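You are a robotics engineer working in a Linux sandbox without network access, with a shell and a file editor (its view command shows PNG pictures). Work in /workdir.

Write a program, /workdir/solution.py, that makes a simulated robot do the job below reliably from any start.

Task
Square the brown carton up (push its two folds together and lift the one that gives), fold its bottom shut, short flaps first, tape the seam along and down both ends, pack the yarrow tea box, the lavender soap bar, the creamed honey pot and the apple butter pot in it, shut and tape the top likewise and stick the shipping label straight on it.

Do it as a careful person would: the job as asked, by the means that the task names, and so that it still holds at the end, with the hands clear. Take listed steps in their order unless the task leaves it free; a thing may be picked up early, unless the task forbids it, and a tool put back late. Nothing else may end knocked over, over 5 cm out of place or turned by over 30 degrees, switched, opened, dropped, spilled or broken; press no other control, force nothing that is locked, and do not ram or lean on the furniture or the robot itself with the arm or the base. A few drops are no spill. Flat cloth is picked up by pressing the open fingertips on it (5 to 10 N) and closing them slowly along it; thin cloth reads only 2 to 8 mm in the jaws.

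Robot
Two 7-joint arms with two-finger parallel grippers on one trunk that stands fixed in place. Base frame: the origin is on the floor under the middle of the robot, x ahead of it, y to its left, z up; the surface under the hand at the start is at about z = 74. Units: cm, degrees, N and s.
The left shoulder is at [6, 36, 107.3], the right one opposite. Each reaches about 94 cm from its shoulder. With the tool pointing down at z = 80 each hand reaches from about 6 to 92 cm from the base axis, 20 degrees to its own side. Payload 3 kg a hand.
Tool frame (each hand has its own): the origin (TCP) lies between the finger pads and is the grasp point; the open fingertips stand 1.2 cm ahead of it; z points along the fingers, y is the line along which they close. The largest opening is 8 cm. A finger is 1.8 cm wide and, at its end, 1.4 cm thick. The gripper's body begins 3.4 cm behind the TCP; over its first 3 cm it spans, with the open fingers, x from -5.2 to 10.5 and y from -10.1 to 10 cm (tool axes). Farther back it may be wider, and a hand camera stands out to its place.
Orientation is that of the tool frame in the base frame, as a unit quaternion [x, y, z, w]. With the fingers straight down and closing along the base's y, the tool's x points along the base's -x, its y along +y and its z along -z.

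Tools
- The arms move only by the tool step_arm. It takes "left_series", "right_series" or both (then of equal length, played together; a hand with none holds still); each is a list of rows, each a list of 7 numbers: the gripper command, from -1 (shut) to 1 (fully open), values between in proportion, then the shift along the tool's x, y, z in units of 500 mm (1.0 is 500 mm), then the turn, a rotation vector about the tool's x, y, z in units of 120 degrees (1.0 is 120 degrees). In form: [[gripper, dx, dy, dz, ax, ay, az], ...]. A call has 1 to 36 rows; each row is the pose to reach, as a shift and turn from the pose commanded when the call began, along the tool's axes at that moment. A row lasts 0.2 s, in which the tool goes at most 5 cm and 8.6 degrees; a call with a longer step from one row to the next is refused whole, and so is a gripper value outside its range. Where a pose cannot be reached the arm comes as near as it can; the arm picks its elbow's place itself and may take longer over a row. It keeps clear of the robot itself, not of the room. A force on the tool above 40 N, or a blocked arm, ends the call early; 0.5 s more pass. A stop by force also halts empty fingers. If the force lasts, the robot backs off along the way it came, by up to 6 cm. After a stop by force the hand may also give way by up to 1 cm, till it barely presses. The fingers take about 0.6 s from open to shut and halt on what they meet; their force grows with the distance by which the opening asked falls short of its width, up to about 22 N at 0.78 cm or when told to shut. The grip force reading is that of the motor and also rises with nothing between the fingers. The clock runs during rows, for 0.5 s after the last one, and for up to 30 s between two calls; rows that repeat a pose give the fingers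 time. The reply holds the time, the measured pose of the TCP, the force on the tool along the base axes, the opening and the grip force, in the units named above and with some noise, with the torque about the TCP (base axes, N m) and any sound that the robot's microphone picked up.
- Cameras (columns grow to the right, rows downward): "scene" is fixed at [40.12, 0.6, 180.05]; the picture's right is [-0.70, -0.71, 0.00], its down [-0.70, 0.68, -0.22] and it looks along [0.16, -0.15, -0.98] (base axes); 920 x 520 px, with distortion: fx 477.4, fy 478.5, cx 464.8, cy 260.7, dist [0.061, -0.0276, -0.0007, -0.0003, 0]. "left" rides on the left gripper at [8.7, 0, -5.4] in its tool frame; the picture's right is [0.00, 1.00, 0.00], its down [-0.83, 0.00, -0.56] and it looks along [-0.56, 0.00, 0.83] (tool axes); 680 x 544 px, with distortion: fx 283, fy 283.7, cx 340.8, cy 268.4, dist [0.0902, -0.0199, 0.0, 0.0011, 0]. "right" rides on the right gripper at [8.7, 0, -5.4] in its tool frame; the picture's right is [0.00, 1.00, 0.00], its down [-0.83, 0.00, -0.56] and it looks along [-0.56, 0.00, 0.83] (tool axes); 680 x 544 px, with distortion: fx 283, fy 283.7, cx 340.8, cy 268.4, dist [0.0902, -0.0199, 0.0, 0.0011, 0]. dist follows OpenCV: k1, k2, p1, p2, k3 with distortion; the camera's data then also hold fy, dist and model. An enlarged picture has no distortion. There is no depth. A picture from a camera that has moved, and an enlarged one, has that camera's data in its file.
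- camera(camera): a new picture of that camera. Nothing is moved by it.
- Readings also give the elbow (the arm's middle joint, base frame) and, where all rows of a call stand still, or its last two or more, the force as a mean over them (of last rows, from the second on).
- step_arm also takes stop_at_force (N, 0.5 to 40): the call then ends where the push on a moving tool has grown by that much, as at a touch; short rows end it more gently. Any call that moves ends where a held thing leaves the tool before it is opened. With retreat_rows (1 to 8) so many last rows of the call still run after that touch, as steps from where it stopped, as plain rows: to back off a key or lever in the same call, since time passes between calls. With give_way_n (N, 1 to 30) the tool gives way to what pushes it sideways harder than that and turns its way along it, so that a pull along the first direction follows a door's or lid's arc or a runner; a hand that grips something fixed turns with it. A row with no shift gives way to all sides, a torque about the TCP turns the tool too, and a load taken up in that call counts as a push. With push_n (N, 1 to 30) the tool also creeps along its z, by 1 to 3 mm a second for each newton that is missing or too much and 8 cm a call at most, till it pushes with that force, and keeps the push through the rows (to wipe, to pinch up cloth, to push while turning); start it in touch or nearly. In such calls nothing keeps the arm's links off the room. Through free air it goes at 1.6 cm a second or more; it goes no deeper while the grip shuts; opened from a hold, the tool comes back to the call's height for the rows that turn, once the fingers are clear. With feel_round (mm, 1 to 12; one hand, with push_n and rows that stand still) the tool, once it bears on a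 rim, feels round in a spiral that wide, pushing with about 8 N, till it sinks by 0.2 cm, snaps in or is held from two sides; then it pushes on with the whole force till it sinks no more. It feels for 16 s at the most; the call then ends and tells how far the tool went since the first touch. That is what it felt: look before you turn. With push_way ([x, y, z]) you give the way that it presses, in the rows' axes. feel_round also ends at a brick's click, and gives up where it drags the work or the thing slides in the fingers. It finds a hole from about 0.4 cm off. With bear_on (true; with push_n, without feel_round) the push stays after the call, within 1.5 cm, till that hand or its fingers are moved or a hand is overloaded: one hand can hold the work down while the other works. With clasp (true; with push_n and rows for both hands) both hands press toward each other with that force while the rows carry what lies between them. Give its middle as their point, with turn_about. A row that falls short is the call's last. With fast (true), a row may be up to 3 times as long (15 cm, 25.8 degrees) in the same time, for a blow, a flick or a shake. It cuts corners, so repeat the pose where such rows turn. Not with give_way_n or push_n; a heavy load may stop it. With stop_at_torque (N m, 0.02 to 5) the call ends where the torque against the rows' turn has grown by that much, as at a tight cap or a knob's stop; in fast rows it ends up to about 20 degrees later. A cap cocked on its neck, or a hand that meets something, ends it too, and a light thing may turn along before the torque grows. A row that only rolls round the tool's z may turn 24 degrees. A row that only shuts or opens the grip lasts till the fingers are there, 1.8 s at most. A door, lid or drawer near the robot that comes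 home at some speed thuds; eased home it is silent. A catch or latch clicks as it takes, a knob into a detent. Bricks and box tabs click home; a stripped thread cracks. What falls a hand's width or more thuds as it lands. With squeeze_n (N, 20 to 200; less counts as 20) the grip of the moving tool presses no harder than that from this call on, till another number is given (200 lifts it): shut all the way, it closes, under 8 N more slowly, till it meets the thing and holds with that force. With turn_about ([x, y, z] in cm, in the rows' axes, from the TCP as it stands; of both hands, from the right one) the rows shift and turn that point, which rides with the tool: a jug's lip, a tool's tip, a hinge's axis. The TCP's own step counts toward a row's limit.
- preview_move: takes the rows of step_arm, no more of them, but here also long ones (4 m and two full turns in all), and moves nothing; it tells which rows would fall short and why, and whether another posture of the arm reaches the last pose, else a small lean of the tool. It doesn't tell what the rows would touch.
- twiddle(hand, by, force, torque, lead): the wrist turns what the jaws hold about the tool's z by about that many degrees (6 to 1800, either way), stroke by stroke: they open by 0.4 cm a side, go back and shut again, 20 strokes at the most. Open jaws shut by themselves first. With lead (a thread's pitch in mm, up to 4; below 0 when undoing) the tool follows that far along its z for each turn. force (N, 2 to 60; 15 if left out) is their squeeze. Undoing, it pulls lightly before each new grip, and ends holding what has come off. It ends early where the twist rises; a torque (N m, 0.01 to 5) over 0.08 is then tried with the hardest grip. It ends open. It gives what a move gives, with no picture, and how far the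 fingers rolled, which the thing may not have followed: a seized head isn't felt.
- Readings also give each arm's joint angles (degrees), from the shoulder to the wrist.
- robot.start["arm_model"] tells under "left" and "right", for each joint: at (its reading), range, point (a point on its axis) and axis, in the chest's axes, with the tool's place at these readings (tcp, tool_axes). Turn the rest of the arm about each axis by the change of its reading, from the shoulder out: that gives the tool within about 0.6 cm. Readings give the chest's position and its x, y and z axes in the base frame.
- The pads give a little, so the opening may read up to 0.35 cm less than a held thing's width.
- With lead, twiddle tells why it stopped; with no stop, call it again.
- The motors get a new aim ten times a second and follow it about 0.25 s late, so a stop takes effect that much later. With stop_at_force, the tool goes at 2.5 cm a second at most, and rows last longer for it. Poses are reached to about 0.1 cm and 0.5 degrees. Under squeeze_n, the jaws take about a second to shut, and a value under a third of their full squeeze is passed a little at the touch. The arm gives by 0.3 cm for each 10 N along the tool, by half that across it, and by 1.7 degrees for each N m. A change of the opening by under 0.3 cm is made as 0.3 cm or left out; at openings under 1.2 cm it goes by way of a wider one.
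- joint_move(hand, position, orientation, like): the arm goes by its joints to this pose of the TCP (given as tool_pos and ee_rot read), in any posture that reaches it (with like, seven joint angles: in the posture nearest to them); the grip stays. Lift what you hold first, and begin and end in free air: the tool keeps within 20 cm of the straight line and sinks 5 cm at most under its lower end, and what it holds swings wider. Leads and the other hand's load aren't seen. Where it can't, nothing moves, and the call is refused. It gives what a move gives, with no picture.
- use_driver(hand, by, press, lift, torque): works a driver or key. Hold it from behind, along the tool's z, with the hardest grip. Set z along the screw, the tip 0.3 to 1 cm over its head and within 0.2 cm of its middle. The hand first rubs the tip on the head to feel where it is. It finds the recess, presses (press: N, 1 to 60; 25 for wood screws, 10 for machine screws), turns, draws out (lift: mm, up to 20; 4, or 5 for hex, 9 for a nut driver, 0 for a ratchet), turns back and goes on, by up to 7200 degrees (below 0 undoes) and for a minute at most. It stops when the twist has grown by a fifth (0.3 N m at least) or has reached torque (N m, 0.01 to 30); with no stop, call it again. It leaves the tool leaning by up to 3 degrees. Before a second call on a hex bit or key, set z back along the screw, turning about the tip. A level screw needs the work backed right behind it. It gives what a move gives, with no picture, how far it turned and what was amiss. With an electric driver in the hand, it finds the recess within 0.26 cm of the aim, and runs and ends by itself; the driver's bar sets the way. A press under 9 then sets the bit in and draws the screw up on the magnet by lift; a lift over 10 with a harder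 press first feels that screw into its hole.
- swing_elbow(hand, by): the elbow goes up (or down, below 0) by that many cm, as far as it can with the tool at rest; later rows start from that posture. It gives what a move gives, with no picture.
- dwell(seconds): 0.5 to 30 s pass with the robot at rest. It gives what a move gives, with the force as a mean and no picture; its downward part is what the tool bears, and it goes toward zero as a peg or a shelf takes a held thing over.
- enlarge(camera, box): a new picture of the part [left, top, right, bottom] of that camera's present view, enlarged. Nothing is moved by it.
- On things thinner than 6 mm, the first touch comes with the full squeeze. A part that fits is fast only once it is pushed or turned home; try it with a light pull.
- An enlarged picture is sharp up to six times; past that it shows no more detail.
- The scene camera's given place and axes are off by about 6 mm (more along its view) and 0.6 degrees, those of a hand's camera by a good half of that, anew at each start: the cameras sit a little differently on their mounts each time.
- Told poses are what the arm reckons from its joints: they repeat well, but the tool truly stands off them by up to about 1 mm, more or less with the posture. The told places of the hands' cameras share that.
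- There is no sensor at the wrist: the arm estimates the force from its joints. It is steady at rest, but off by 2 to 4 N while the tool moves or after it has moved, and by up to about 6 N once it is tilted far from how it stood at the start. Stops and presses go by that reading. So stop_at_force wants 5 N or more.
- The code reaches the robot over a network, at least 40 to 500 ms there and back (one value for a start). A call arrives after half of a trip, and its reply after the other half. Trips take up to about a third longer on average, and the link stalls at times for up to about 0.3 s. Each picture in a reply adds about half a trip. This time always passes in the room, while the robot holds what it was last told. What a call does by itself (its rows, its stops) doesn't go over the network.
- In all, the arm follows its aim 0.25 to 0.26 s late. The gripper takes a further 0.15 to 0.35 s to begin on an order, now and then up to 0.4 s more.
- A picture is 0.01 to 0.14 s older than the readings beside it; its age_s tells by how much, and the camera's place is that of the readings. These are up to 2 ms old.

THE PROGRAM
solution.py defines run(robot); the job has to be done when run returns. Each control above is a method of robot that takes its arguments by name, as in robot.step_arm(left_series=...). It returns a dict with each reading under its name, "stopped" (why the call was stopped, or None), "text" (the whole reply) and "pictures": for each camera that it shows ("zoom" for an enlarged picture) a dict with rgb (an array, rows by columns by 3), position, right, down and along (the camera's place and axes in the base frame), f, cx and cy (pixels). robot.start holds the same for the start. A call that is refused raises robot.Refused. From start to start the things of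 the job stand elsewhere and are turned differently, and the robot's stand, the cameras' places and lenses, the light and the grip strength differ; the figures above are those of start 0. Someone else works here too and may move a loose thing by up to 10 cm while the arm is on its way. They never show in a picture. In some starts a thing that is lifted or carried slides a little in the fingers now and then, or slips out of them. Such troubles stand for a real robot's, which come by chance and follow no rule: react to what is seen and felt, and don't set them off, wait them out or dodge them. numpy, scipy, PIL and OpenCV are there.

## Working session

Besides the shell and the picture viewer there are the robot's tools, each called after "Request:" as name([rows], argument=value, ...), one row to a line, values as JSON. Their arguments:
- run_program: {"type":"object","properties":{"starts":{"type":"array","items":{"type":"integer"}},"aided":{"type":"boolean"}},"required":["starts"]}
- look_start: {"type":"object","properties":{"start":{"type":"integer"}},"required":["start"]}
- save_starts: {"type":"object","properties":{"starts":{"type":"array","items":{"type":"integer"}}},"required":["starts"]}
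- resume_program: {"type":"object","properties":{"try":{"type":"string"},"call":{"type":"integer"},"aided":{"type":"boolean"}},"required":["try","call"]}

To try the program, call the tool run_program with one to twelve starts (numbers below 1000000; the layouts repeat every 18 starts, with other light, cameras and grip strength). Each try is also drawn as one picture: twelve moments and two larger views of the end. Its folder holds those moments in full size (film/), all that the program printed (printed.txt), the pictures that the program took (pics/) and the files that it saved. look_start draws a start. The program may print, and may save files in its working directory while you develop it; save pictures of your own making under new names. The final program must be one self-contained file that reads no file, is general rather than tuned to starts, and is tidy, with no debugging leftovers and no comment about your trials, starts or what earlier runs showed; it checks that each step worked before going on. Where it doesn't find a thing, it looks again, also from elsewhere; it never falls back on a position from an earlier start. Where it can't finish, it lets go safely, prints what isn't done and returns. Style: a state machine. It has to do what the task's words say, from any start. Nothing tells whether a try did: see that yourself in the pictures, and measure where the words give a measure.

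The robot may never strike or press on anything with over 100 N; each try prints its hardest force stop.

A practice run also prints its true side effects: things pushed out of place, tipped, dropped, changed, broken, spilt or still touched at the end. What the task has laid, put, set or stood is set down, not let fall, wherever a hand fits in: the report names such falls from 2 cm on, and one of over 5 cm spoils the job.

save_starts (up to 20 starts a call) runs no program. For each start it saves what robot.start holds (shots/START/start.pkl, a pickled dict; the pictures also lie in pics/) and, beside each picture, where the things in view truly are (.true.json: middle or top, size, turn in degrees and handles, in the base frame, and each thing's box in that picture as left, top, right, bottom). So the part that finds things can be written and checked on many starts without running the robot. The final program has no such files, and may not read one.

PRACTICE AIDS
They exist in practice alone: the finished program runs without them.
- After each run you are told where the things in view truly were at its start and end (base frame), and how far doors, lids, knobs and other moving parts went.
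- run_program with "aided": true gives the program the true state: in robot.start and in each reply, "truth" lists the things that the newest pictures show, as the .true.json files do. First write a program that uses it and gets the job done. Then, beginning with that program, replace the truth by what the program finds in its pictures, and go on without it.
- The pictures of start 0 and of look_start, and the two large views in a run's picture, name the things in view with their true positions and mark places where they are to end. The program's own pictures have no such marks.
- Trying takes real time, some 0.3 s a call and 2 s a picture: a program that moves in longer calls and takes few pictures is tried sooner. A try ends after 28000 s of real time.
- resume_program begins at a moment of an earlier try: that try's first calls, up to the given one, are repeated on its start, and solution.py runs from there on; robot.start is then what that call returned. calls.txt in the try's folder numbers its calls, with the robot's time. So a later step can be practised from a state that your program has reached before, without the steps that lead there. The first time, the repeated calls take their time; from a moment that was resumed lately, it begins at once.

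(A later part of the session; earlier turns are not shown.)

```bash
cd /workdir; cat src/4_arms.py
```

```text
# ---------------------------------------------------------------------------------------------- arms

TIP = np.array([0, 0, 1.2])
OPEN, SHUT = 8.0, 0.0

# Balls (x, y, z, radius) in the tool's frame that cover the gripper's body and camera, and the link behind it.
HAND_BALLS = np.array([(0, y, -5.3, 1.9) for y in np.linspace(-8.3, 8.3, 9)]
                      + [(0, y, -8.0, 3.0) for y in np.linspace(-7, 7, 5)]
                      + [(-3.6, 0, -6.5, 2.2), (9.3, 0, -6.8, 2.1), (5.5, 0, -8.2, 1.8)]
                      + [(0, 0, -13, 4.6), (0, 0, -17.5, 5.0), (0, 0, -22, 5.0)])
LINK_RADII = np.array([8, 7, 6.5, 6.5, 6.5, 6.5, 6.5, 6.5, 6, 6, 6, 6.5, 6, 6])


def hand_balls(opening, load=()):
    fingers = [(0, side * (opening / 2 + out), z, radius)
               for side in (1, -1) for out, z, radius in ((0.7, 0.3, 0.9), (1.0, -1.2, 1.1), (1.4, -2.6, 1.4))]
    return np.vstack([HAND_BALLS, fingers, *load])


def carried(balls, p, R):
    """Balls of the tool's frame in the base frame, for each of the poses."""
    centres = p[..., None, :] + balls[:, :3] @ np.swapaxes(R, -1, -2)
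    return np.concatenate([centres, np.broadcast_to(balls[:, 3:], centres.shape[:-1] + (1,))], -1)


def room(balls, blocks):
    """The least gap between each set of balls and the blocks."""
    gaps = [(block.distance(balls[..., :3]) - balls[..., 3]).min(-1) for block in blocks]
    return np.min(gaps, 0) if gaps else np.full(balls.shape[:-2], 99.0)


def gap(one, two):
    """The least gap between sets of balls."""
    a, b = one[..., :3], two[..., :3]
    square = (a * a).sum(-1)[..., :, None] + (b * b).sum(-1)[..., None, :] - 2 * a @ np.swapaxes(b, -1, -2)
    return (np.sqrt(np.maximum(square, 0)) - one[..., :, None, 3] - two[..., None, :, 3]).min((-1, -2))


class Arm:
    """The kinematics of one arm. Postures are joint angles in radians, and come in batches."""
    NATURAL = np.radians([0, 15, 0, 110, 0, 55, -45])

    def __init__(self, model, chest, chest_axes):
        self.at = np.radians(model["at"])
        self.low, self.high = np.radians(model["range"]).T
        self.points = np.array(model["point"]) @ chest_axes + chest
        self.axes = unit(np.array(model["axis"]) @ chest_axes)
        self.tool = Pose(np.array(model["tcp"]) @ chest_axes + chest, (np.array(model["tool_axes"]) @ chest_axes).T)
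        self.cross = np.array([np.cross(np.eye(3), axis) for axis in self.axes])

    def forward(self, q):
        """The tool's place and axes, and a point on each joint's axis with that axis."""
        R, t = np.broadcast_to(np.eye(3), q.shape[:-1] + (3, 3)), 0
        points, axes = [], []
        for i, K in enumerate(self.cross):
            points.append(R @ self.points[i] + t)
            axes.append(R @ self.axes[i])
            angle = (q[..., i] - self.at[i])[..., None, None]
            R = R @ (np.eye(3) + np.sin(angle) * K + (1 - np.cos(angle)) * (K @ K))
            t = points[i] - R @ self.points[i]
        return R @ self.tool.p + t, R @ self.tool.R, np.stack(points, -2), np.stack(axes, -2)

    def pose(self, q):
        return Pose(*self.forward(q)[:2])

    def solve(self, pose, q, rounds):
        """Moves each posture to the pose by the least turn of its joints, as the robot does; tells which got there."""
        for done in range(rounds + 1):
            p, R, points, axes = self.forward(q)
            miss = np.hstack([(pose.p - p) / 30, Rotation.from_matrix(pose.R @ np.swapaxes(R, 1, 2)).as_rotvec()])
            size = np.linalg.norm(miss, axis=1)
            if done == rounds or size.max() < 1e-3:
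                return q, size < 4e-3
            lever = np.concatenate([np.cross(axes, p[:, None] - points) / 30, axes], 2)
            change = (lever @ np.linalg.solve(np.swapaxes(lever, 1, 2) @ lever + 1e-3 * np.eye(6), miss[..., None]))[..., 0]
            change *= np.minimum(1, 0.4 / (np.abs(change).max(1, keepdims=True) + 1e-9))
            q = np.clip(q + change, self.low + 0.04, self.high - 0.04)

    def postures(self, pose, now):
        """A spread of postures that reach the pose."""
        spread = np.random.default_rng(0).normal(size=(90, 7)) * [0.8, 0.4, 0.8, 0.3, 0.8, 0.6, 1.6]
        q, there = self.solve(pose, np.clip(np.vstack([now, self.NATURAL + spread]), self.low, self.high), 25)
        distinct = []
        for posture in q[there]:
            if all(np.abs(posture - other).max() > 0.2 for other in distinct):
                distinct.append(posture)
        return np.reshape(distinct, (-1, 7))

    def follow(self, poses, q):
        """The courses of the postures that can follow the poses to the end."""
        course = q[:, None]
        for pose in poses:
            if len(course):
                q, there = self.solve(pose, course[:, -1], 5)
                course = np.concatenate([course, q[:, None]], 1)[there]
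        return course[:, 1:]

    def margin(self, q):
        return np.degrees(np.minimum(q - self.low, self.high - q).min(-1))

    def balls(self, q, hand):
        """The balls that cover the arm's links, and those of the hand."""
        p, R, points, axes = self.forward(q)
        shoulder, upper, elbow, wrist = (points[..., i, :] for i in (0, 2, 3, 5))
        forearm = axes[..., 4, :] * np.sign((axes[..., 4, :] * (wrist - elbow)).sum(-1, keepdims=True))
        centres = np.stack([shoulder - 14 * Z, shoulder, *(shoulder + share * (upper - shoulder) for share in (0.28, 0.55, 0.82)),
                            elbow - 4 * axes[..., 3, :], elbow + 4 * axes[..., 3, :],
                            *(wrist - back * forearm for back in (30, 23, 16, 9, 2)),
                            wrist - 5 * axes[..., 5, :], wrist + 5 * axes[..., 5, :]], -2)
        links = np.concatenate([centres, np.broadcast_to(LINK_RADII[:, None], centres.shape[:-1] + (1,))], -1)
        return links, carried(hand, p, R)


@dataclass
class Leg:
    """A stretch of a move: the poses for each hand that takes part, the pace in cm a row, and a wait at its end."""
    poses: dict
    step: float = 4.5
    wait: float = 0.0
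    swing: float = 8.0


def both(poses_of, *pace):
    return Leg({hand: list(poses_of(hand)) for hand in HANDS}, *pace)


def rows_of(start, leg, step, swing):
    """The leg's poses, filled in so that the hands keep time with each other."""
    rows, last = {hand: [] for hand in leg.poses}, start
    for poses in zip(*leg.poses.values()):
        goal = dict(zip(leg.poses, poses))
        count = max(last[hand].rows_to(goal[hand], step, swing) for hand in goal)
        for hand in goal:
            rows[hand] += [last[hand].toward(goal[hand], (k + 1) / count) for k in range(count)]
        last = goal
    return rows


class Plan(NamedTuple):
    cost: float
    courses: dict
    clearance: float
    margin: float


class Rig:
    """Moves the arms and keeps them clear of each other and of the things in the room."""

    def __init__(self, robot, things):
        self.robot, self.things, self.reading = robot, things, robot.start
        chest, axes = np.array(self.reading["chest position"]), np.array(self.reading["chest axes"])
        self.arms = {hand: Arm(self.reading["arm_model"][hand], chest, axes) for hand in HANDS}
        self.aim = {hand: self.pose(hand) for hand in HANDS}
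        self.opening = {hand: OPEN for hand in HANDS}
        self.load = {hand: () for hand in HANDS}
        self.sounds = ""

    def pose(self, hand):
        return Pose(np.array(self.reading[hand + "_tool_pos"]), Rotation.from_quat(self.reading[hand + "_ee_rot"]).as_matrix())

    def posture(self, hand):
        return np.radians(self.reading[hand + "_joint angles"])

    def force(self, hand):
        return np.array(self.reading[hand + "_ft_force"])

    def width(self, hand):
        return self.reading[hand + "_width"]

    def balls(self, hand, q=None):
        return self.arms[hand].balls(self.posture(hand) if q is None else q, hand_balls(self.width(hand), self.load[hand]))

    def blocks(self, without=()):
        return [block for name, thing in self.things.items() if name not in without for block in thing.blocks()]

    # ---- planning

    def check_hands(self, paths, openings, touching):
        """Makes sure that the grippers meet nothing on their paths but what they are meant to touch."""
        for hand, path in paths.items():
            balls = carried(hand_balls(openings[hand], self.load[hand]), *map(np.array, zip(*path)))
            for name, thing in self.things.items():
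                if name not in touching and room(balls, thing.blocks()).min() < 0.15:
                    raise Blocked(name)

    def plan(self, legs, opening=OPEN, touching=(), other_rests=False):
        """Picks the postures in which to begin the legs. An arm that takes no part stays, or rests."""
        hands = list(legs[0].poses)
        whole = Leg({hand: [pose for leg in legs for pose in leg.poses[hand]] for hand in hands})
        paths = rows_of({hand: poses[0] for hand, poses in whole.poses.items()}, whole, 5, 12)
        self.check_hands(paths, dict.fromkeys(hands, opening), touching)
        options, blocks = {}, self.blocks()
        for hand in hands:
            arm, now = self.arms[hand], self.posture(hand)
            courses = arm.follow(paths[hand], arm.postures(paths[hand][0], now))
            if not len(courses):
                raise Trouble(f"the {hand} arm does not reach")
            links, gripper = arm.balls(courses[:, ::2], hand_balls(opening, self.load[hand]))
            clear = room(links[..., 2:, :], blocks).min(1)
            cost = (self.crowding(clear) + np.maximum(0, 20 - arm.margin(courses).min(1)) ** 2 / 30
                    + 0.4 * np.linalg.norm(courses[:, 0] - now, axis=1) + 0.4 * np.abs(np.diff(courses, axis=1)).max(2).sum(1))
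            best = np.argsort(cost)[:14]
            options[hand] = courses[best], np.concatenate([links, gripper], -2)[best], cost[best], clear[best]
        for hand in set(HANDS) - set(hands):
            still = np.concatenate(self.balls(hand, self.rest_posture(hand) if other_rests else None), -2)[None, None]
            options[hand] = [None], still, np.zeros(1), np.full(1, 99.0)
        (_, left, left_cost, left_clear), (_, right, right_cost, right_clear) = options[LEFT], options[RIGHT]
        apart = np.array([gap(one, right).min(1) for one in left])
        cost = left_cost[:, None] + right_cost + self.crowding(apart)
        i, j = np.unravel_index(cost.argmin(), cost.shape)
        clearance = min(apart[i, j], left_clear[i], right_clear[j])
        if clearance < 0.3:
            raise Trouble("the arms have no room")
        courses = {hand: options[hand][0][k] for hand, k in zip(HANDS, (i, j)) if hand in hands}
        return Plan(cost[i, j], courses, clearance, min(self.arms[hand].margin(courses[hand]).min() for hand in hands))

    @staticmethod
    def crowding(clearance):
        return np.maximum(0, 6 - clearance) ** 2 / 2 + 100 * (clearance < 0.3)

    def route(self, hand, goal):
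        """Postures that lead to the goal through free air, or None."""
        arm, now, blocks = self.arms[hand], self.posture(hand), self.blocks()
        other = np.concatenate(self.balls(OTHER[hand]))

        def clearance(q):
            links, gripper = self.balls(hand, q)
            return np.min([room(links[..., 2:, :], blocks), room(gripper, blocks),
                           gap(np.concatenate([links, gripper], -2), other), gap(gripper, links[..., :5, :])], 0)

        def raised(q):
            return arm.solve(arm.pose(q).raised(8), q[None], 10)[0][0]

        share = np.linspace(0, 1, 13)[:, None]
        wanted = min(3.0, *(clearance(np.array([now, goal])) - 0.3))
        noise = np.random.default_rng(0).normal(size=(60, 7)) * np.linspace(0.1, 0.7, 60)[:, None]
        middles = np.clip((now + goal) / 2 + noise, arm.low + 0.15, arm.high - 0.15)
        routes = [[now, goal], [now, raised(now), raised(goal), goal]] + [[now, middle, goal] for middle in middles]
        routes += [[now, raised(now), middle, raised(goal), goal] for middle in middles]
        for route in routes:
            if clearance(np.vstack([a + share * (b - a) for a, b in zip(route, route[1:])])).min() >= wanted:
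                return route
        return None

    # ---- moving

    def call(self, control, **arguments):
        try:
            self.reading = control(**arguments)
        except self.robot.Refused as refusal:
            raise Trouble(f"a move was refused: {refusal}")
        self.sounds += " ".join(line for line in self.reading["text"].splitlines() if "heard" in line)

    def play(self, rows, may_stop=False, **options):
        for first in range(0, len(next(iter(rows.values()))), 36):
            part, series = {hand: poses[first:first + 36] for hand, poses in rows.items()}, {}
            for hand, poses in part.items():
                aim = self.aim[hand]
                series[hand + "_series"] = [np.r_[self.opening[hand] / 4 - 1, (pose.p - aim.p) @ aim.R / 50,
                                                  aim.turn_to(pose) / 120].tolist() for pose in poses]
            self.call(self.robot.step_arm, **series, **options)
            stopped = self.reading["stopped"] or ("out of reach" if "out of reach" in self.reading["text"] else None)
            self.aim.update({hand: self.pose(hand) if stopped else poses[-1] for hand, poses in part.items()})
            if stopped and not may_stop:
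                raise Trouble(f"the arm stopped: {stopped}")
            if stopped:
                return

    def perform(self, *legs):
        """Plays the legs in as few calls as their waits allow."""
        rows, start = {}, dict(self.aim)
        for leg in legs:
            for hand, poses in rows_of(start, leg, leg.step, leg.swing).items():
                rows[hand] = rows.get(hand, []) + poses
                start[hand] = poses[-1]
            if leg.wait or leg is legs[-1]:
                self.play(rows)
                rows = {}
            if leg.wait:
                self.call(self.robot.dwell, seconds=leg.wait)

    def go(self, hand, *poses, step=4.5, swing=8.0):
        self.perform(Leg({hand: poses}, step, swing=swing))

    def grip(self, hand, opening, **options):
        self.opening[hand] = opening
        self.play({hand: [self.aim[hand]] * 4}, may_stop=True, **options)

    def swing(self, hand, route):
        """Follows a route by joint moves, in pieces so short that the tool neither strays nor sinks far in one."""
        arm = self.arms[hand]
        for start, end in zip(route, route[1:]):
            places = arm.forward(np.linspace(start, end, 9))[0]
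            stray = np.linalg.norm(places - np.linspace(places[0], places[-1], 9), axis=1).max()
            if stray > 12 or places[:, 2].min() < min(places[[0, -1], 2]) - 2.5 or np.abs(end - start).max() > 2:
                self.swing(hand, [start, (start + end) / 2, end])
            elif np.abs(end - start).max() > 0.01:
                pose = arm.pose(end)
                self.call(self.robot.joint_move, hand=hand, position=pose.p.tolist(), like=np.degrees(end).tolist(),
                          orientation=Rotation.from_matrix(pose.R).as_quat().tolist())
                self.aim[hand] = self.pose(hand)
                if self.reading["stopped"]:
                    raise Trouble(f"the arm stopped: {self.reading['stopped']}")

    def rest_posture(self, hand):
        """High beside the work, with the camera on it."""
        pose = Pose(np.array([54, 36 * SIDE[hand] - 16, 113]), frame(-Z, x=-heading(-75 * SIDE[hand])))
        return self.arms[hand].solve(pose, Arm.NATURAL[None], 40)[0][0]

    def travel(self, hand, goal):
        route = self.route(hand, goal)
        if route is None:
            raise Trouble(f"the {hand} arm finds no free way")
        self.swing(hand, route)

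    def rest(self, *hands):
        for hand in hands:
            self.travel(hand, self.rest_posture(hand))

    def begin(self, plan):
        """Brings the arms into the plan's first postures; where they are in each other's way, one steps aside."""
        goals = {hand: course[0] for hand, course in plan.courses.items()}
        for _ in range(3):
            for hand in list(goals):
                fits = all(gap(np.concatenate(self.balls(hand, goals[hand])), np.concatenate(self.balls(other))) > 3
                           for other in goals if other != hand)
                route = self.route(hand, goals[hand]) if fits else None
                if route:
                    self.swing(hand, route)
                    del goals[hand]
            if not goals:
                return
            if len(goals) == 2:
                self.rest(RIGHT)
        raise Trouble("the arms find no free way")
```

```bash
cd /workdir; cat src/5_moves.py
```

```text
# ------------------------------------------------------------------------------------ paths of the hands

FINGER_EDGE = np.array([-0.9, 0, 1.2])
HOVER = 14.0


def leaning(camera_side, lean):
    """The tool points down and leans away from its camera's side by this angle."""
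    return frame(-Z * cos(lean) + camera_side * sin(lean), x=camera_side)


def drag_flat(carton, goal):
    """Both hands press on the flat carton and slide it to the goal."""
    def pads(hand, where, height):
        return Pose.placing(TIP, where.at(8.5 - 13.5 * SIDE[hand], 0, TABLE + 2 * CARD + height),
                            leaning(-SIDE[hand] * where.ahead, 5))

    return [both(lambda hand: [pads(hand, carton, HOVER + 6), pads(hand, carton, 2)]),
            both(lambda hand: [pads(hand, carton, -0.35)], 0.5),
            both(lambda hand: [pads(hand, where, -0.35) for where in carton.way_to(goal)], 1.5),
            both(lambda hand: [pads(hand, goal, 1.5)], 0.7),
            both(lambda hand: [pads(hand, goal, HOVER + 6)])]


def fold_stop(carton, shift=0.0, lean=8.0):
    """The left fingers stand against the fold that stays on the table."""
    height = np.interp(lean, [8, 29], [0.45, 1.1])
    return Pose.placing(FINGER_EDGE, carton.at(shift - LENGTH / 2 - 0.4, 0, TABLE + height), leaning(-carton.ahead, -lean))


def push_folds(carton, harder):
    """The hands push the two folds together, and the right one lifts its fold until the carton gapes."""
    def fold(inward, height):
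        return Pose.placing(FINGER_EDGE, carton.at(LENGTH / 2 + WIDTH + 0.4 - inward, 0, TABLE + 0.4 + height),
                            leaning(carton.ahead, 6))

    def arc(angle, slack=0.0):
        return fold(1 + WIDTH * (1 - cos(angle)) - 0.35 * sin(angle) - slack, WIDTH * (sin(angle) - 0.035))

    stop, wide = fold_stop(carton), fold_stop(carton, -0.5)
    squeeze = [fold(inward + harder, height) for inward, height in ((1.5, 0), (1.9, 0.7), (2.3, 1.4), (2.7, 2.1), (3.0, 2.8))]
    rise = [arc(angle) for angle in steps(25, 60, 5)]
    sink = [arc(angle, 0.3) for angle in steps(55, 20, 5)] + [arc(20, 2)]
    return [Leg({LEFT: [wide.raised(HOVER + 6), wide.raised(2.5)], RIGHT: [fold(-0.5, HOVER + 6), fold(-0.5, 2.5)]}),
            Leg({LEFT: [wide, stop], RIGHT: [fold(-0.5, 0), fold(0, 0)]}, 0.8),
            Leg({LEFT: [stop] * len(squeeze), RIGHT: squeeze}, 0.25),
            Leg({LEFT: [stop] * len(rise), RIGHT: rise}, 0.8),
            Leg({LEFT: [stop] * len(sink), RIGHT: sink}, 1.5),
            Leg({LEFT: [wide.raised(2), wide.raised(HOVER + 6)], RIGHT: [arc(20, 2).raised(2), arc(20, 2).raised(HOVER)]})]


def square_up(carton, hold):
    """The right fingers cradle the lifted fold and lead it over, past square, so that the carton springs back to square.
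    The left hand pushes the carton away from the goods meanwhile, and holds it until its own friction does."""
    R = frame(-Z - 0.3 * carton.ahead, y=-carton.ahead)
    gape = min(carton.corner, 50)

    def shift(angle):
        return np.interp(angle, [gape + 4, max(60, gape + 20)], [0, 11])

    def cradle(angle, outward, height):
        fold = carton.at(shift(angle) + LENGTH / 2 + WIDTH * cos(angle) + 0.3 + outward, 0,
                         TABLE + 2 * CARD + WIDTH * sin(angle) + height)
        return Pose.placing(np.array([0, -3.0, -0.6]), fold, R)

    def stop(angle):
        return fold_stop(carton, shift(angle), np.interp(angle, [56, 82], [8, 29]))

    wide, rise = fold_stop(carton, -0.5), steps(gape, 88, 4)
    aside = stop(88).moved(4 * Z - 4 * carton.ahead)
    clear = fold_stop(carton, -4).raised(HOVER + 6)
    over, free = steps(88, 134, 4), cradle(134, -0.3, -0.8)
    return [Leg({LEFT: [wide.raised(HOVER + 6), wide.raised(2.5)], RIGHT: [cradle(gape, 1.2, HOVER + 2), cradle(gape, 1.2, 3)]}),
            Leg({LEFT: [wide, stop(gape)], RIGHT: [cradle(gape, 1.2, 0.2), cradle(gape, -0.5, 0.2)]}, 0.6),
            Leg({LEFT: [stop(angle) for angle in rise], RIGHT: [cradle(angle, -0.35, 0.15) for angle in rise]}, 1.0, swing=3),
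            Leg({LEFT: [stop(88)], RIGHT: [cradle(88, -0.3, -0.9)]}, 0.3),
            Leg({LEFT: [aside, aside.raised(6), clear], RIGHT: [cradle(88, -0.3, -0.9)] * 3}, 2.5),
            Leg({LEFT: [clear] * len(over), RIGHT: [cradle(angle, -0.3, -0.8) for angle in over]}, 1.0, wait=hold),
            Leg({LEFT: [clear], RIGHT: [free.moved(10 * Z + 4 * carton.ahead)]}, 0.6),
            Leg({LEFT: [clear], RIGHT: [free.moved(22 * Z + 6 * carton.ahead)]})]


def stand_up(carton, goal, hand, slant):
    """One hand pinches the uppermost bottom flap and stands the carton on its top flaps. Gives the legs before,
    while and after it holds the flap."""
    depth, half = WALL / 2 + FLAP, CARD + WIDTH / 2
    middle = carton.at(WIDTH / 2 * cos(carton.corner), 0, TABLE + CARD + WIDTH / 2 * sin(carton.corner))
    way = heading(carton.yaw + 90 + slant)
    pinch = Pose(carton.at(WIDTH * cos(carton.corner), 2 - depth, TABLE + 1.5 * CARD + WIDTH * sin(carton.corner)),
                 frame(way, y=Z))
    swivel = wrap(goal.yaw - carton.yaw, 180)

    def held(tipped, turned, lift):
        K = turn(Z, turned * swivel) @ turn(carton.ahead, -tipped)
        place = middle + (goal.place - middle) * tipped / 90
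        place[2] = TABLE + depth * sin(tipped) + half * cos(tipped) + lift
        return Pose(place + K @ (pinch.p - middle), K @ pinch.R)

    back, down = pinch.moved(-6 * way), held(90, 1, 0)
    return ([Leg({hand: [back.raised(7), back]}), Leg({hand: [pinch]}, 2)],
            [Leg({hand: [held(tipped, 0, 1.5) for tipped in steps(0, 90, 10)]}, 2.5, swing=5),
             Leg({hand: [held(90, turned, 1.5) for turned in steps(0, 1, 0.2)]}, 2.5, swing=5), Leg({hand: [down]}, 0.5)],
            [Leg({hand: [down.raised(4)]}, 1.5), Leg({hand: [down.raised(HOVER)]})])


def on_flap(hinge, out, angle, reach, lean, face=1, slack=0.0):
    """The fingertips on the outer (1) or inner (-1) face of a flap, this far from its hinge."""
    way, normal = Z * cos(angle) - out * sin(angle), out * cos(angle) + Z * sin(angle)
    tip = hinge + reach * way + face * normal * (CARD / 2 + slack + 0.9 * abs(cos(angle + lean)))
    return Pose.placing(TIP, tip, leaning(out, -lean))


def long_hinge(carton, hand):
    return carton.at(0, SIDE[hand] * (WIDTH + CARD) / 2, carton.rim), SIDE[hand] * carton.aside


def spread_long_flaps(carton, goal):
    """The hands bend the long flaps out of the way from inside, and bring the carton to the goal by them."""
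    def inside(hand, where, angle, slack=0.0):
        return on_flap(*long_hinge(where, hand), angle, 6.5, 15, -1, slack)

    def entry(hand):
        return inside(hand, carton, np.clip(carton.left if hand == LEFT else carton.right, -35, 25), 1.5)

    return [both(lambda hand: [entry(hand).raised(HOVER), entry(hand).raised(3)]),
            both(lambda hand: [entry(hand)] + [inside(hand, carton, angle) for angle in (-35, -40)], 1.2),
            both(lambda hand: [inside(hand, where, -40) for where in carton.way_to(goal)], 1.5, 0, 4),
            both(lambda hand: [inside(hand, goal, angle) for angle in steps(-40, -120, 8)], 1.6, 5),
            both(lambda hand: [inside(hand, goal, angle) for angle in steps(-110, -50, 10)], 1.6),
            both(lambda hand: [inside(hand, goal, -50).raised(HOVER)])]


def fold_short_flaps(carton, hold):
    """The hands fold the short flaps far past shut, so that they spring back to shut."""
    def outside(hand, angle, slack=0.0):
        end = SIDE[hand] * np.sign(carton.yaw)
        hinge = carton.at(end * (LENGTH + CARD) / 2, 0, carton.rim - CARD)
        return on_flap(hinge, end * carton.ahead, angle, np.interp(angle, [100, 150], [4.6, 3.6]),
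                       np.interp(angle, [100, 140], [12, 5]), 1, slack)

    first = min(carton.far, carton.near, 60)
    return [both(lambda hand: [outside(hand, first, 1.8).raised(HOVER), outside(hand, first, 1.8).raised(4)]),
            both(lambda hand: [outside(hand, first, 1.8)], 2),
            both(lambda hand: [outside(hand, angle) for angle in steps(first, 155, 8)], 1.6, hold),
            both(lambda hand: [outside(hand, angle) for angle in steps(155, 60, 10)], 1.6),
            both(lambda hand: [outside(hand, 60).raised(HOVER)])]


def fold_long_flaps(carton, goal, hold):
    """The hands lift the long flaps by their edges, bring the carton to the goal by them and hold them shut."""
    def outside(hand, where, angle, slack=0.0):
        hinge, out = long_hinge(where, hand)
        lean = np.interp(angle, [30, 80], [22, 30])
        if angle > -lean:
            return on_flap(hinge, out, angle, 6.5, lean, 1, slack)
        R = leaning(out, -lean)
        edge = hinge + FLAP * (Z * cos(angle) - out * sin(angle))
        return Pose.placing(TIP, edge + R @ [1.08 + slack, 0, FLAP - 6.5], R)

    first = float(np.clip(min(carton.left, carton.right) - 10, -80, -10))
    return [both(lambda hand: [outside(hand, carton, first, 1.5).raised(HOVER + 2), outside(hand, carton, first, 1.5).raised(4)]),
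            both(lambda hand: [outside(hand, carton, first, 1.5)], 2),
            both(lambda hand: [outside(hand, carton, angle) for angle in steps(first, -10, 10)], 1.6),
            both(lambda hand: [outside(hand, where, -10) for where in carton.way_to(goal)], 1.5, 0, 4),
            both(lambda hand: [outside(hand, goal, angle) for angle in steps(-10, 92, 7.5)], 1.0, hold),
            both(lambda hand: [outside(hand, goal, angle) for angle in steps(80, 30, 10)], 1.6),
            both(lambda hand: [outside(hand, goal, 30).raised(HOVER)])]


def turn_over(carton, goal):
    """The hands clasp the long walls and roll the carton over about the line between them."""
    under_rim = 7.4

    def clasp(hand, where, height, roll, slack):
        pitch, inward = np.interp(roll, [0, 180], [13, -13]), -SIDE[hand] * where.aside
        up, edge = turn(where.aside, roll) @ Z, 0.9 * np.sign(pitch)
        wall = where.at(0, SIDE[hand] * (WIDTH / 2 + CARD + slack), height)
        return Pose.placing(np.array([-edge, 0, 1.2]), wall + edge * up, frame(inward * cos(pitch) - up * sin(pitch), x=-up))

    take, high, put = carton.rim - under_rim, TABLE + 19.5, TABLE + CARD + under_rim + 0.05
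    return [both(lambda hand: [clasp(hand, carton, take + HOVER, 0, 4), clasp(hand, carton, take, 0, 2.5)]),
            both(lambda hand: [clasp(hand, carton, take, 0, -0.7)], 0.5),
            both(lambda hand: [clasp(hand, carton, high, 0, -0.7)], 1.0),
            both(lambda hand: [clasp(hand, where, high, 0, -0.7) for where in carton.way_to(goal)], 1.0, 0, 3),
            both(lambda hand: [clasp(hand, goal, high, roll, -0.7) for roll in steps(2, 180, 6)], 1.0, 0, 4),
            both(lambda hand: [clasp(hand, goal, put + 1.5, 180, -0.7)], 1.5),
            both(lambda hand: [clasp(hand, goal, put, 180, -0.7)], 0.4),
            both(lambda hand: [clasp(hand, goal, put, 180, 2)], 1.0),
            both(lambda hand: [clasp(hand, goal, put + 18, 180, 5)])]


def on_lid(carton, ahead, aside, height, R):
    return Pose.placing(TIP, carton.at(ahead, aside, carton.rim + CARD + height), R)


# The gun is taken with the tool pitched; its weight then turns it until its handle rests on the hand's camera.
GUN_GRASP, GUN_PITCH, GUN_REST = (-3.7, -1.7), 15.0, 19.0
ROLLER = np.array([-17.8 * cos(GUN_REST), -3.05, 17.8 * sin(GUN_REST)])
GUN_BALLS = np.array([(-7.4 * cos(GUN_REST), 2.45, 7.4 * sin(GUN_REST), 6.0), (*ROLLER, 2.0)])


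def gun_grasp(gun):
    return Pose(gun.at(*GUN_GRASP, Gun.AXIS), leaning(-gun.ahead, -GUN_PITCH))


def tape_seam(carton, roller=ROLLER):
    """The left fingers straddle the seam and hold both flaps down, while the gun goes up the far end and over the lid.
    Then they move to the left flap to steady the carton, and the gun goes down the near end and tips to cut the tape."""
    def gun(ahead, height, lean):
        R = turn(carton.aside, -lean) @ frame(carton.aside * cos(GUN_REST) - Z * sin(GUN_REST), x=Z)
        return Pose.placing(roller, carton.at(ahead, 0, carton.rim + CARD + height), R)

    def straddle(height):
        return on_lid(carton, -9, 0, 0.35 + height, leaning(-carton.ahead, -22))

    def steady(height):
        return on_lid(carton, 6, 6, 0.42 + height, leaning(carton.aside, -28))

    def leg(left, right, step, swing=3):
        count = max(len(left), len(right))
        right = [gun(*stop) for stop in right]
        return Leg({LEFT: left * (count // len(left)), RIGHT: right * (count // len(right))}, step, 0, swing)

    above, halfway, past = (15, 6, 15), (3.5, 0.6, 13), (-5, 0.6, 25)
    away = straddle(7).moved(17 * carton.aside)
    return {"hover": leg([straddle(HOVER + 2), straddle(7)], [above], 4.5),
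            "hold": leg([straddle(0.5), straddle(-0.3), straddle(-1.2)], [above], 0.5),
            "in": leg([straddle(-1.2)], [(15, 0, 12), (14.7, -5, 12)], 2),
            "far end": leg([straddle(-1.2)], [(12.7, -5, 12), (12.6, -2, 12), (12.7, -0.3, 12), (12.9, 0.8, 12),
                                              (12.3, 1.3, 15), (11.5, 1.2, 15)], 0.5),
            "far half": leg([straddle(-1.2)], [(11.3, 0.6, 15), halfway], 0.5),
            "let go": leg([straddle(4)], [halfway], 1),
            "step aside": leg([away, steady(6).moved(9 * carton.aside - 6 * carton.ahead)], [halfway], 4, 8),
            "middle": leg([steady(3).moved(3 * carton.aside)], [past], 0.6),
            "steady": leg([steady(0.5), steady(-0.7)], [past], 0.4),
            "near end": leg([steady(-0.7)], [(-9, 0.6, 40), (-12.4, 0.7, 50), (-14.2, 0.4, 50), (-14.2, -1.2, 50),
                                             (-13.1, -1.2, 50), (-13.1, -5, 50)], 0.5, 2),
            "cut": leg([steady(-0.7)], [(-13.1, -5, 35)], 0.5, 2),
            "off": leg([steady(-0.7), steady(4)], [(-16, -5, 35)], 0.8),
            "out": leg([steady(HOVER).moved(6 * carton.aside)], [(-16, 7, 25)], 3)}


class Grasp(NamedTuple):
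    """How the left hand carries a good: its yaw at the start and at the end, its lean, and how high it goes."""
    yaw: float
    goal_yaw: float
    lean: float
    height: float


def carry(good, goal, grasp):
    """Gives the legs to take the good, to lift and bring it, to set it down and to leave it."""
    def holding(thing, yaw):
        place = thing.place - thing.kind.off_centre * heading(yaw) + (thing.top - thing.kind.depth) * Z
        return Pose(place, leaning(-heading(yaw), grasp.lean))

    take = holding(good, grasp.yaw if good.kind.round else grasp.yaw + wrap(good.yaw - grasp.yaw, 180))
    put = holding(goal, grasp.goal_yaw if good.kind.round else grasp.goal_yaw + wrap(goal.yaw - grasp.goal_yaw, 180))
    lifted, above = take.raised(grasp.height), put.raised(take.p[2] + grasp.height - put.p[2])
    over = [Pose(lifted.toward(above, share).p, leaning(-heading(grasp.yaw + share * (grasp.goal_yaw - grasp.yaw)), grasp.lean))
            for share in steps(0, 1, 0.125)[1:-1]]
    return ([Leg({LEFT: [take.raised(9), take.raised(3)]}), Leg({LEFT: [take]}, 1.2)],
            [Leg({LEFT: [take.raised(2)]}, 1.0), Leg({LEFT: [lifted, *over, above]}, 3.5)],
            [Leg({LEFT: [above, put.raised(2.5)]}, 3.5), Leg({LEFT: [put]}, 0.6)],
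            [Leg({LEFT: [put.raised(3)]}, 1.5), Leg({LEFT: [above.raised(max(0, 9 - grasp.height))]})])


def slide(good, goal, hand, yaw, roll):
    """Fingertips press on a good that cannot be taken, and slide it over the table. With a roll, the hand is open
    and presses with its outer finger alone, which reaches farther."""
    R = leaning(-heading(yaw), 0 if roll else 8) @ turn(X, -roll)
    pad = np.array([0, np.sign(roll) * OPEN / 2, 1.2])

    def pads(where, height):
        return Pose.placing(pad, where.place + (good.top + height) * Z, R)

    return [Leg({hand: [pads(good, 10), pads(good, 1.5)]}), Leg({hand: [pads(good, -0.3)]}, 0.4),
            Leg({hand: [pads(goal, -0.3)]}, 0.8), Leg({hand: [pads(goal, 1.5)]}, 0.6), Leg({hand: [pads(goal, 10)]})]


def take_gun(gun):
    grasp = gun_grasp(gun)
    return ([Leg({RIGHT: [grasp.raised(HOVER), grasp.raised(4)]}), Leg({RIGHT: [grasp]}, 1.5)],
            [Leg({RIGHT: [grasp.raised(4)]}, 1.0), Leg({RIGHT: [grasp.raised(26)]}, 2.5)])


def label_hold(way, pitch):
    return frame(way * cos(pitch) - Z * sin(pitch), x=np.cross(Z, way))


def peel_label(label):
    """The left hand pinches the label's free end and peels it up. Gives the legs before and while it holds it."""
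    pinch = Pose.placing(TIP, label.at(1.6 - Label.LENGTH / 2, 0, label.z + 0.6), label_hold(label.ahead, 38))
    back = pinch.moved(-4 * label.ahead)
    return ([Leg({LEFT: [back.moved(9 * Z - 4 * label.ahead), back]}), Leg({LEFT: [pinch]}, 1.0)],
            [Leg({LEFT: [pinch.moved(up * Z - off * label.ahead) for off, up in ((1, 1), (2, 3), (3, 6), (5, 10))]}, 0.6),
             Leg({LEFT: [pinch.moved(18 * Z - 8 * label.ahead)]}, 2.5)])


LABEL_ASIDE = 4.4


def lay_label(carton):
    """The label's far end comes down first and the rest is rolled on. Gives the legs before and after letting go."""
    def tip(ahead, height, pitch):
        return on_lid(carton, ahead, LABEL_ASIDE, height - 0.25, label_hold(carton.ahead, pitch))

    return ([Leg({LEFT: [tip(-1, 16, 40), tip(-0.3, 9, 40)]}, 2.0),
             Leg({LEFT: [tip(-0.3, 7.6, 40), tip(-1.8, 5.6, 47), tip(-2.9, 3.2, 54), tip(-3.1, 2.7, 55)]}, 0.6, swing=3)],
            [Leg({LEFT: [tip(-5, 2.9, 55), tip(-9, 4, 55)]}, 0.5), Leg({LEFT: [tip(-9, HOVER, 55)]})])


def press_label(label):
    """The shut fingers press the label down, spot by spot."""
    def pads(ahead, height):
        return Pose.placing(TIP, label.at(ahead, 0, label.z + height), leaning(-label.ahead, 0))

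    spots, legs = (4.3, 1.4, -1.4, -4.3), []
    for ahead in spots:
        legs += [Leg({LEFT: [pads(ahead, 2)]}, 2.5), Leg({LEFT: [pads(ahead, -0.3)]}, 0.4, 0.5), Leg({LEFT: [pads(ahead, 2)]}, 1.0)]
    return [Leg({LEFT: [pads(spots[0], HOVER)]}), *legs, Leg({LEFT: [pads(spots[-1], HOVER)]})]
```

```bash
cd /workdir; cat dev/off.py dev/data.py dev/rect.py dev/build.py dev/mont.py
```

```text
import sys,time; sys.path.insert(0,'/workdir/dev')
import build
from prog import *
from data import survey
class Fake:
    Refused=RuntimeError
    def __init__(s,start): s.start=start
def world(k):
    out,s,T=survey(k); g=T['red tape gun']; th={}
    th[GUN]=Gun(*g['centre'][:2],g['yaw']); th[BENCH]=Bench(g['centre'][0]-24,g['centre'][1]+99,0)
    l=T['shipping label']; th[FEEDER]=Feeder(*l['centre'][:2],l['yaw']+90)
    L=T.get('carton leaflet')
    if L: th[LEAFLET]=Leaflet(*(np.array(L['centre'])-9.65*heading(L['yaw']+90))[:2],L['yaw']+90)
    c=T['brown carton']; th[CARTON]=Carton(*c['centre'][:2],c['yaw'])
    for n in KINDS: th[n]=Good(*T[n]['centre'][:2],T[n]['yaw'],n)
    return Rig(Fake(s),th),th
def tryplan(rig,legs,**kw):
    try: p=rig.plan(legs,**kw)
    except Trouble as e: return None,str(e).replace('the ','')
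    m=min(rig.arms[h].margin(c).min() for h,c in p.courses.items())
    return p,f'c{p.clearance:.0f} m{m:.0f}'
def deg(q): return np.degrees(q).round().astype(int).tolist()
import glob,pickle,numpy as np
def survey(k):
    f=[g for g in glob.glob('/workdir/runs/0[45]*_start%d/survey.pkl'%(k+18))][0]
    out,s=pickle.load(open(f,'rb')); T={}
    for o in out:
        for t in o[2]: T[t['name']]=t
    return out,s,T
import sys,json,numpy as np,cv2,pickle
sys.path.insert(0,'/workdir/dev')
from layouts import load
def project(pic,P):
    d=P-np.array(pic['position']); z=d@np.array(pic['along']); x=d@np.array(pic['right'])/z; y=d@np.array(pic['down'])/z
    k1,k2,p1,p2,k3=pic.get('dist',[0]*5); r2=x*x+y*y; m=1+k1*r2+k2*r2**2+k3*r2**3
    u=pic['cx']+pic['f']*(x*m+2*p1*x*y+p2*(r2+2*x*x)); v=pic['cy']+pic.get('fy',pic['f'])*(y*m+p1*(r2+2*y*y)+2*p2*x*y)
    bad=(z<1)|(r2>3); return np.where(bad,-1,u),np.where(bad,-1,v)
def rect(pic,S=3,z=74,x=(30,112),y=(-85,45)):
    X,Y=np.meshgrid(np.arange(x[1],x[0],-1/S),np.arange(y[1],y[0],-1/S),indexing='ij')
    u,v=project(pic,np.dstack([X,Y,np.full_like(X,z)])); return cv2.remap(pic['rgb'][:,:,::-1].copy(),u.astype('f4'),v.astype('f4'),cv2.INTER_LINEAR)
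if __name__=='__main__':
    tiles=[]
    for k in range(18):
        s=pickle.load(open(f'/workdir/shots/{k}/start.pkl','rb')); im=rect(s['pictures']['scene']); S=3
        for x in range(40,111,10): cv2.line(im,(0,(112-x)*S),(8,(112-x)*S),(0,255,255)); cv2.putText(im,str(x),(8,(112-x)*S+3),0,.3,(0,255,255))
        for y in range(-80,41,20): cv2.line(im,((45-y)*S,240),((45-y)*S,246),(0,255,255)); cv2.putText(im,str(y),((45-y)*S-8,236),0,.3,(0,255,255))
        cv2.putText(im,str(k),(355,18),0,.6,(0,255,0),2); tiles.append(im)
    cv2.imwrite('/tmp/m.png',np.vstack([np.hstack(tiles[i:i+3]) for i in range(0,18,3)]))
import glob
src=''.join(open(f).read() for f in sorted(glob.glob('/workdir/src/[0-9]_*.py')))
open('/workdir/dev/prog.py','w').write(src.rstrip()+'\n')
import sys,cv2,numpy as np
# usage: mont.py out cols width files...
out,cols,w=sys.argv[1],int(sys.argv[2]),int(sys.argv[3]); ims=[]
for f in sys.argv[4:]:
    r=f.endswith('@'); f=f.rstrip('@')
    im=cv2.imread(f)
    if r: im=cv2.rotate(im,cv2.ROTATE_180)
    im=cv2.resize(im,(w,int(im.shape[0]*w/im.shape[1])),interpolation=cv2.INTER_AREA if im.shape[1]>w else cv2.INTER_CUBIC)
    cv2.putText(im,f.split('/')[-1][:-4],(5,18),0,0.6,(0,255,0),2); ims.append(im)
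H=max(i.shape[0] for i in ims)
ims=[np.pad(i,((0,H-i.shape[0]),(0,0),(0,0))) for i in ims]
while len(ims)%cols: ims.append(np.zeros_like(ims[0]))
cv2.imwrite(out,np.vstack([np.hstack(ims[i:i+cols]) for i in range(0,len(ims),cols)]))
```

```bash
cd /workdir; cat solution.py; ls runs | head -100; ls runs/049_start0 2>/dev/null; nproc; free -g
```

```text
import sys; sys.path.insert(0,'/workdir/dev')
from lib0 import *
def run(robot):
    g=Rig(robot); out=[]
    for (pl,yl,tl),(pr,yr,tr) in ((([67,16,112],0,22),([67,-50,112],0,22)),(([64,2,110],-85,10),([64,-32,110],85,10))):
        both(g,[(pl,pitched(-hz(yl),tl))],[(pr,pitched(-hz(yr),tr))]); hold(g,n=1)
        for h in ('left','right'):
            r=robot.camera(camera=h); out.append((h,r['pictures'][h],r.get('truth'),g.pose(h)))
    pickle.dump((out,{k:v for k,v in robot.start.items() if k!='pictures'}),open('survey.pkl','wb'))
002_start5
003_start8
004_start8
005_start8
006_start10
007_start10
008_start0
008_start1
008_start2
008_start3
008_start4
008_start5
009_start11
010_start11
011_start11
012_start11
013_start11
014_start11
015_start11
016_start11
017_start11
018_start11
019_start11
020_start11
021_start11
022_start11
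023_start11
024_start11
025_start11
026_start11
027_start11
028_start11
029_start11
030_start11
031_start11
032_start11
033_start11
034_start11
035_start11
036_start11
037_start11
038_start11
039_start11
040_start11
041_start11
042_start11
043_start11
044_start11
045_start11
046_start11
047_start11
048_start11
049_start18
050_start19
050_start20
050_start21
050_start22
050_start23
050_start24
050_start25
050_start26
050_start27
050_start28
050_start29
050_start30
051_start31
051_start32
051_start33
051_start34
051_start35
2
               total        used        free      shared  buff/cache   available
Mem:               3           0           3           0           0           3
Swap:              0           0           0
```

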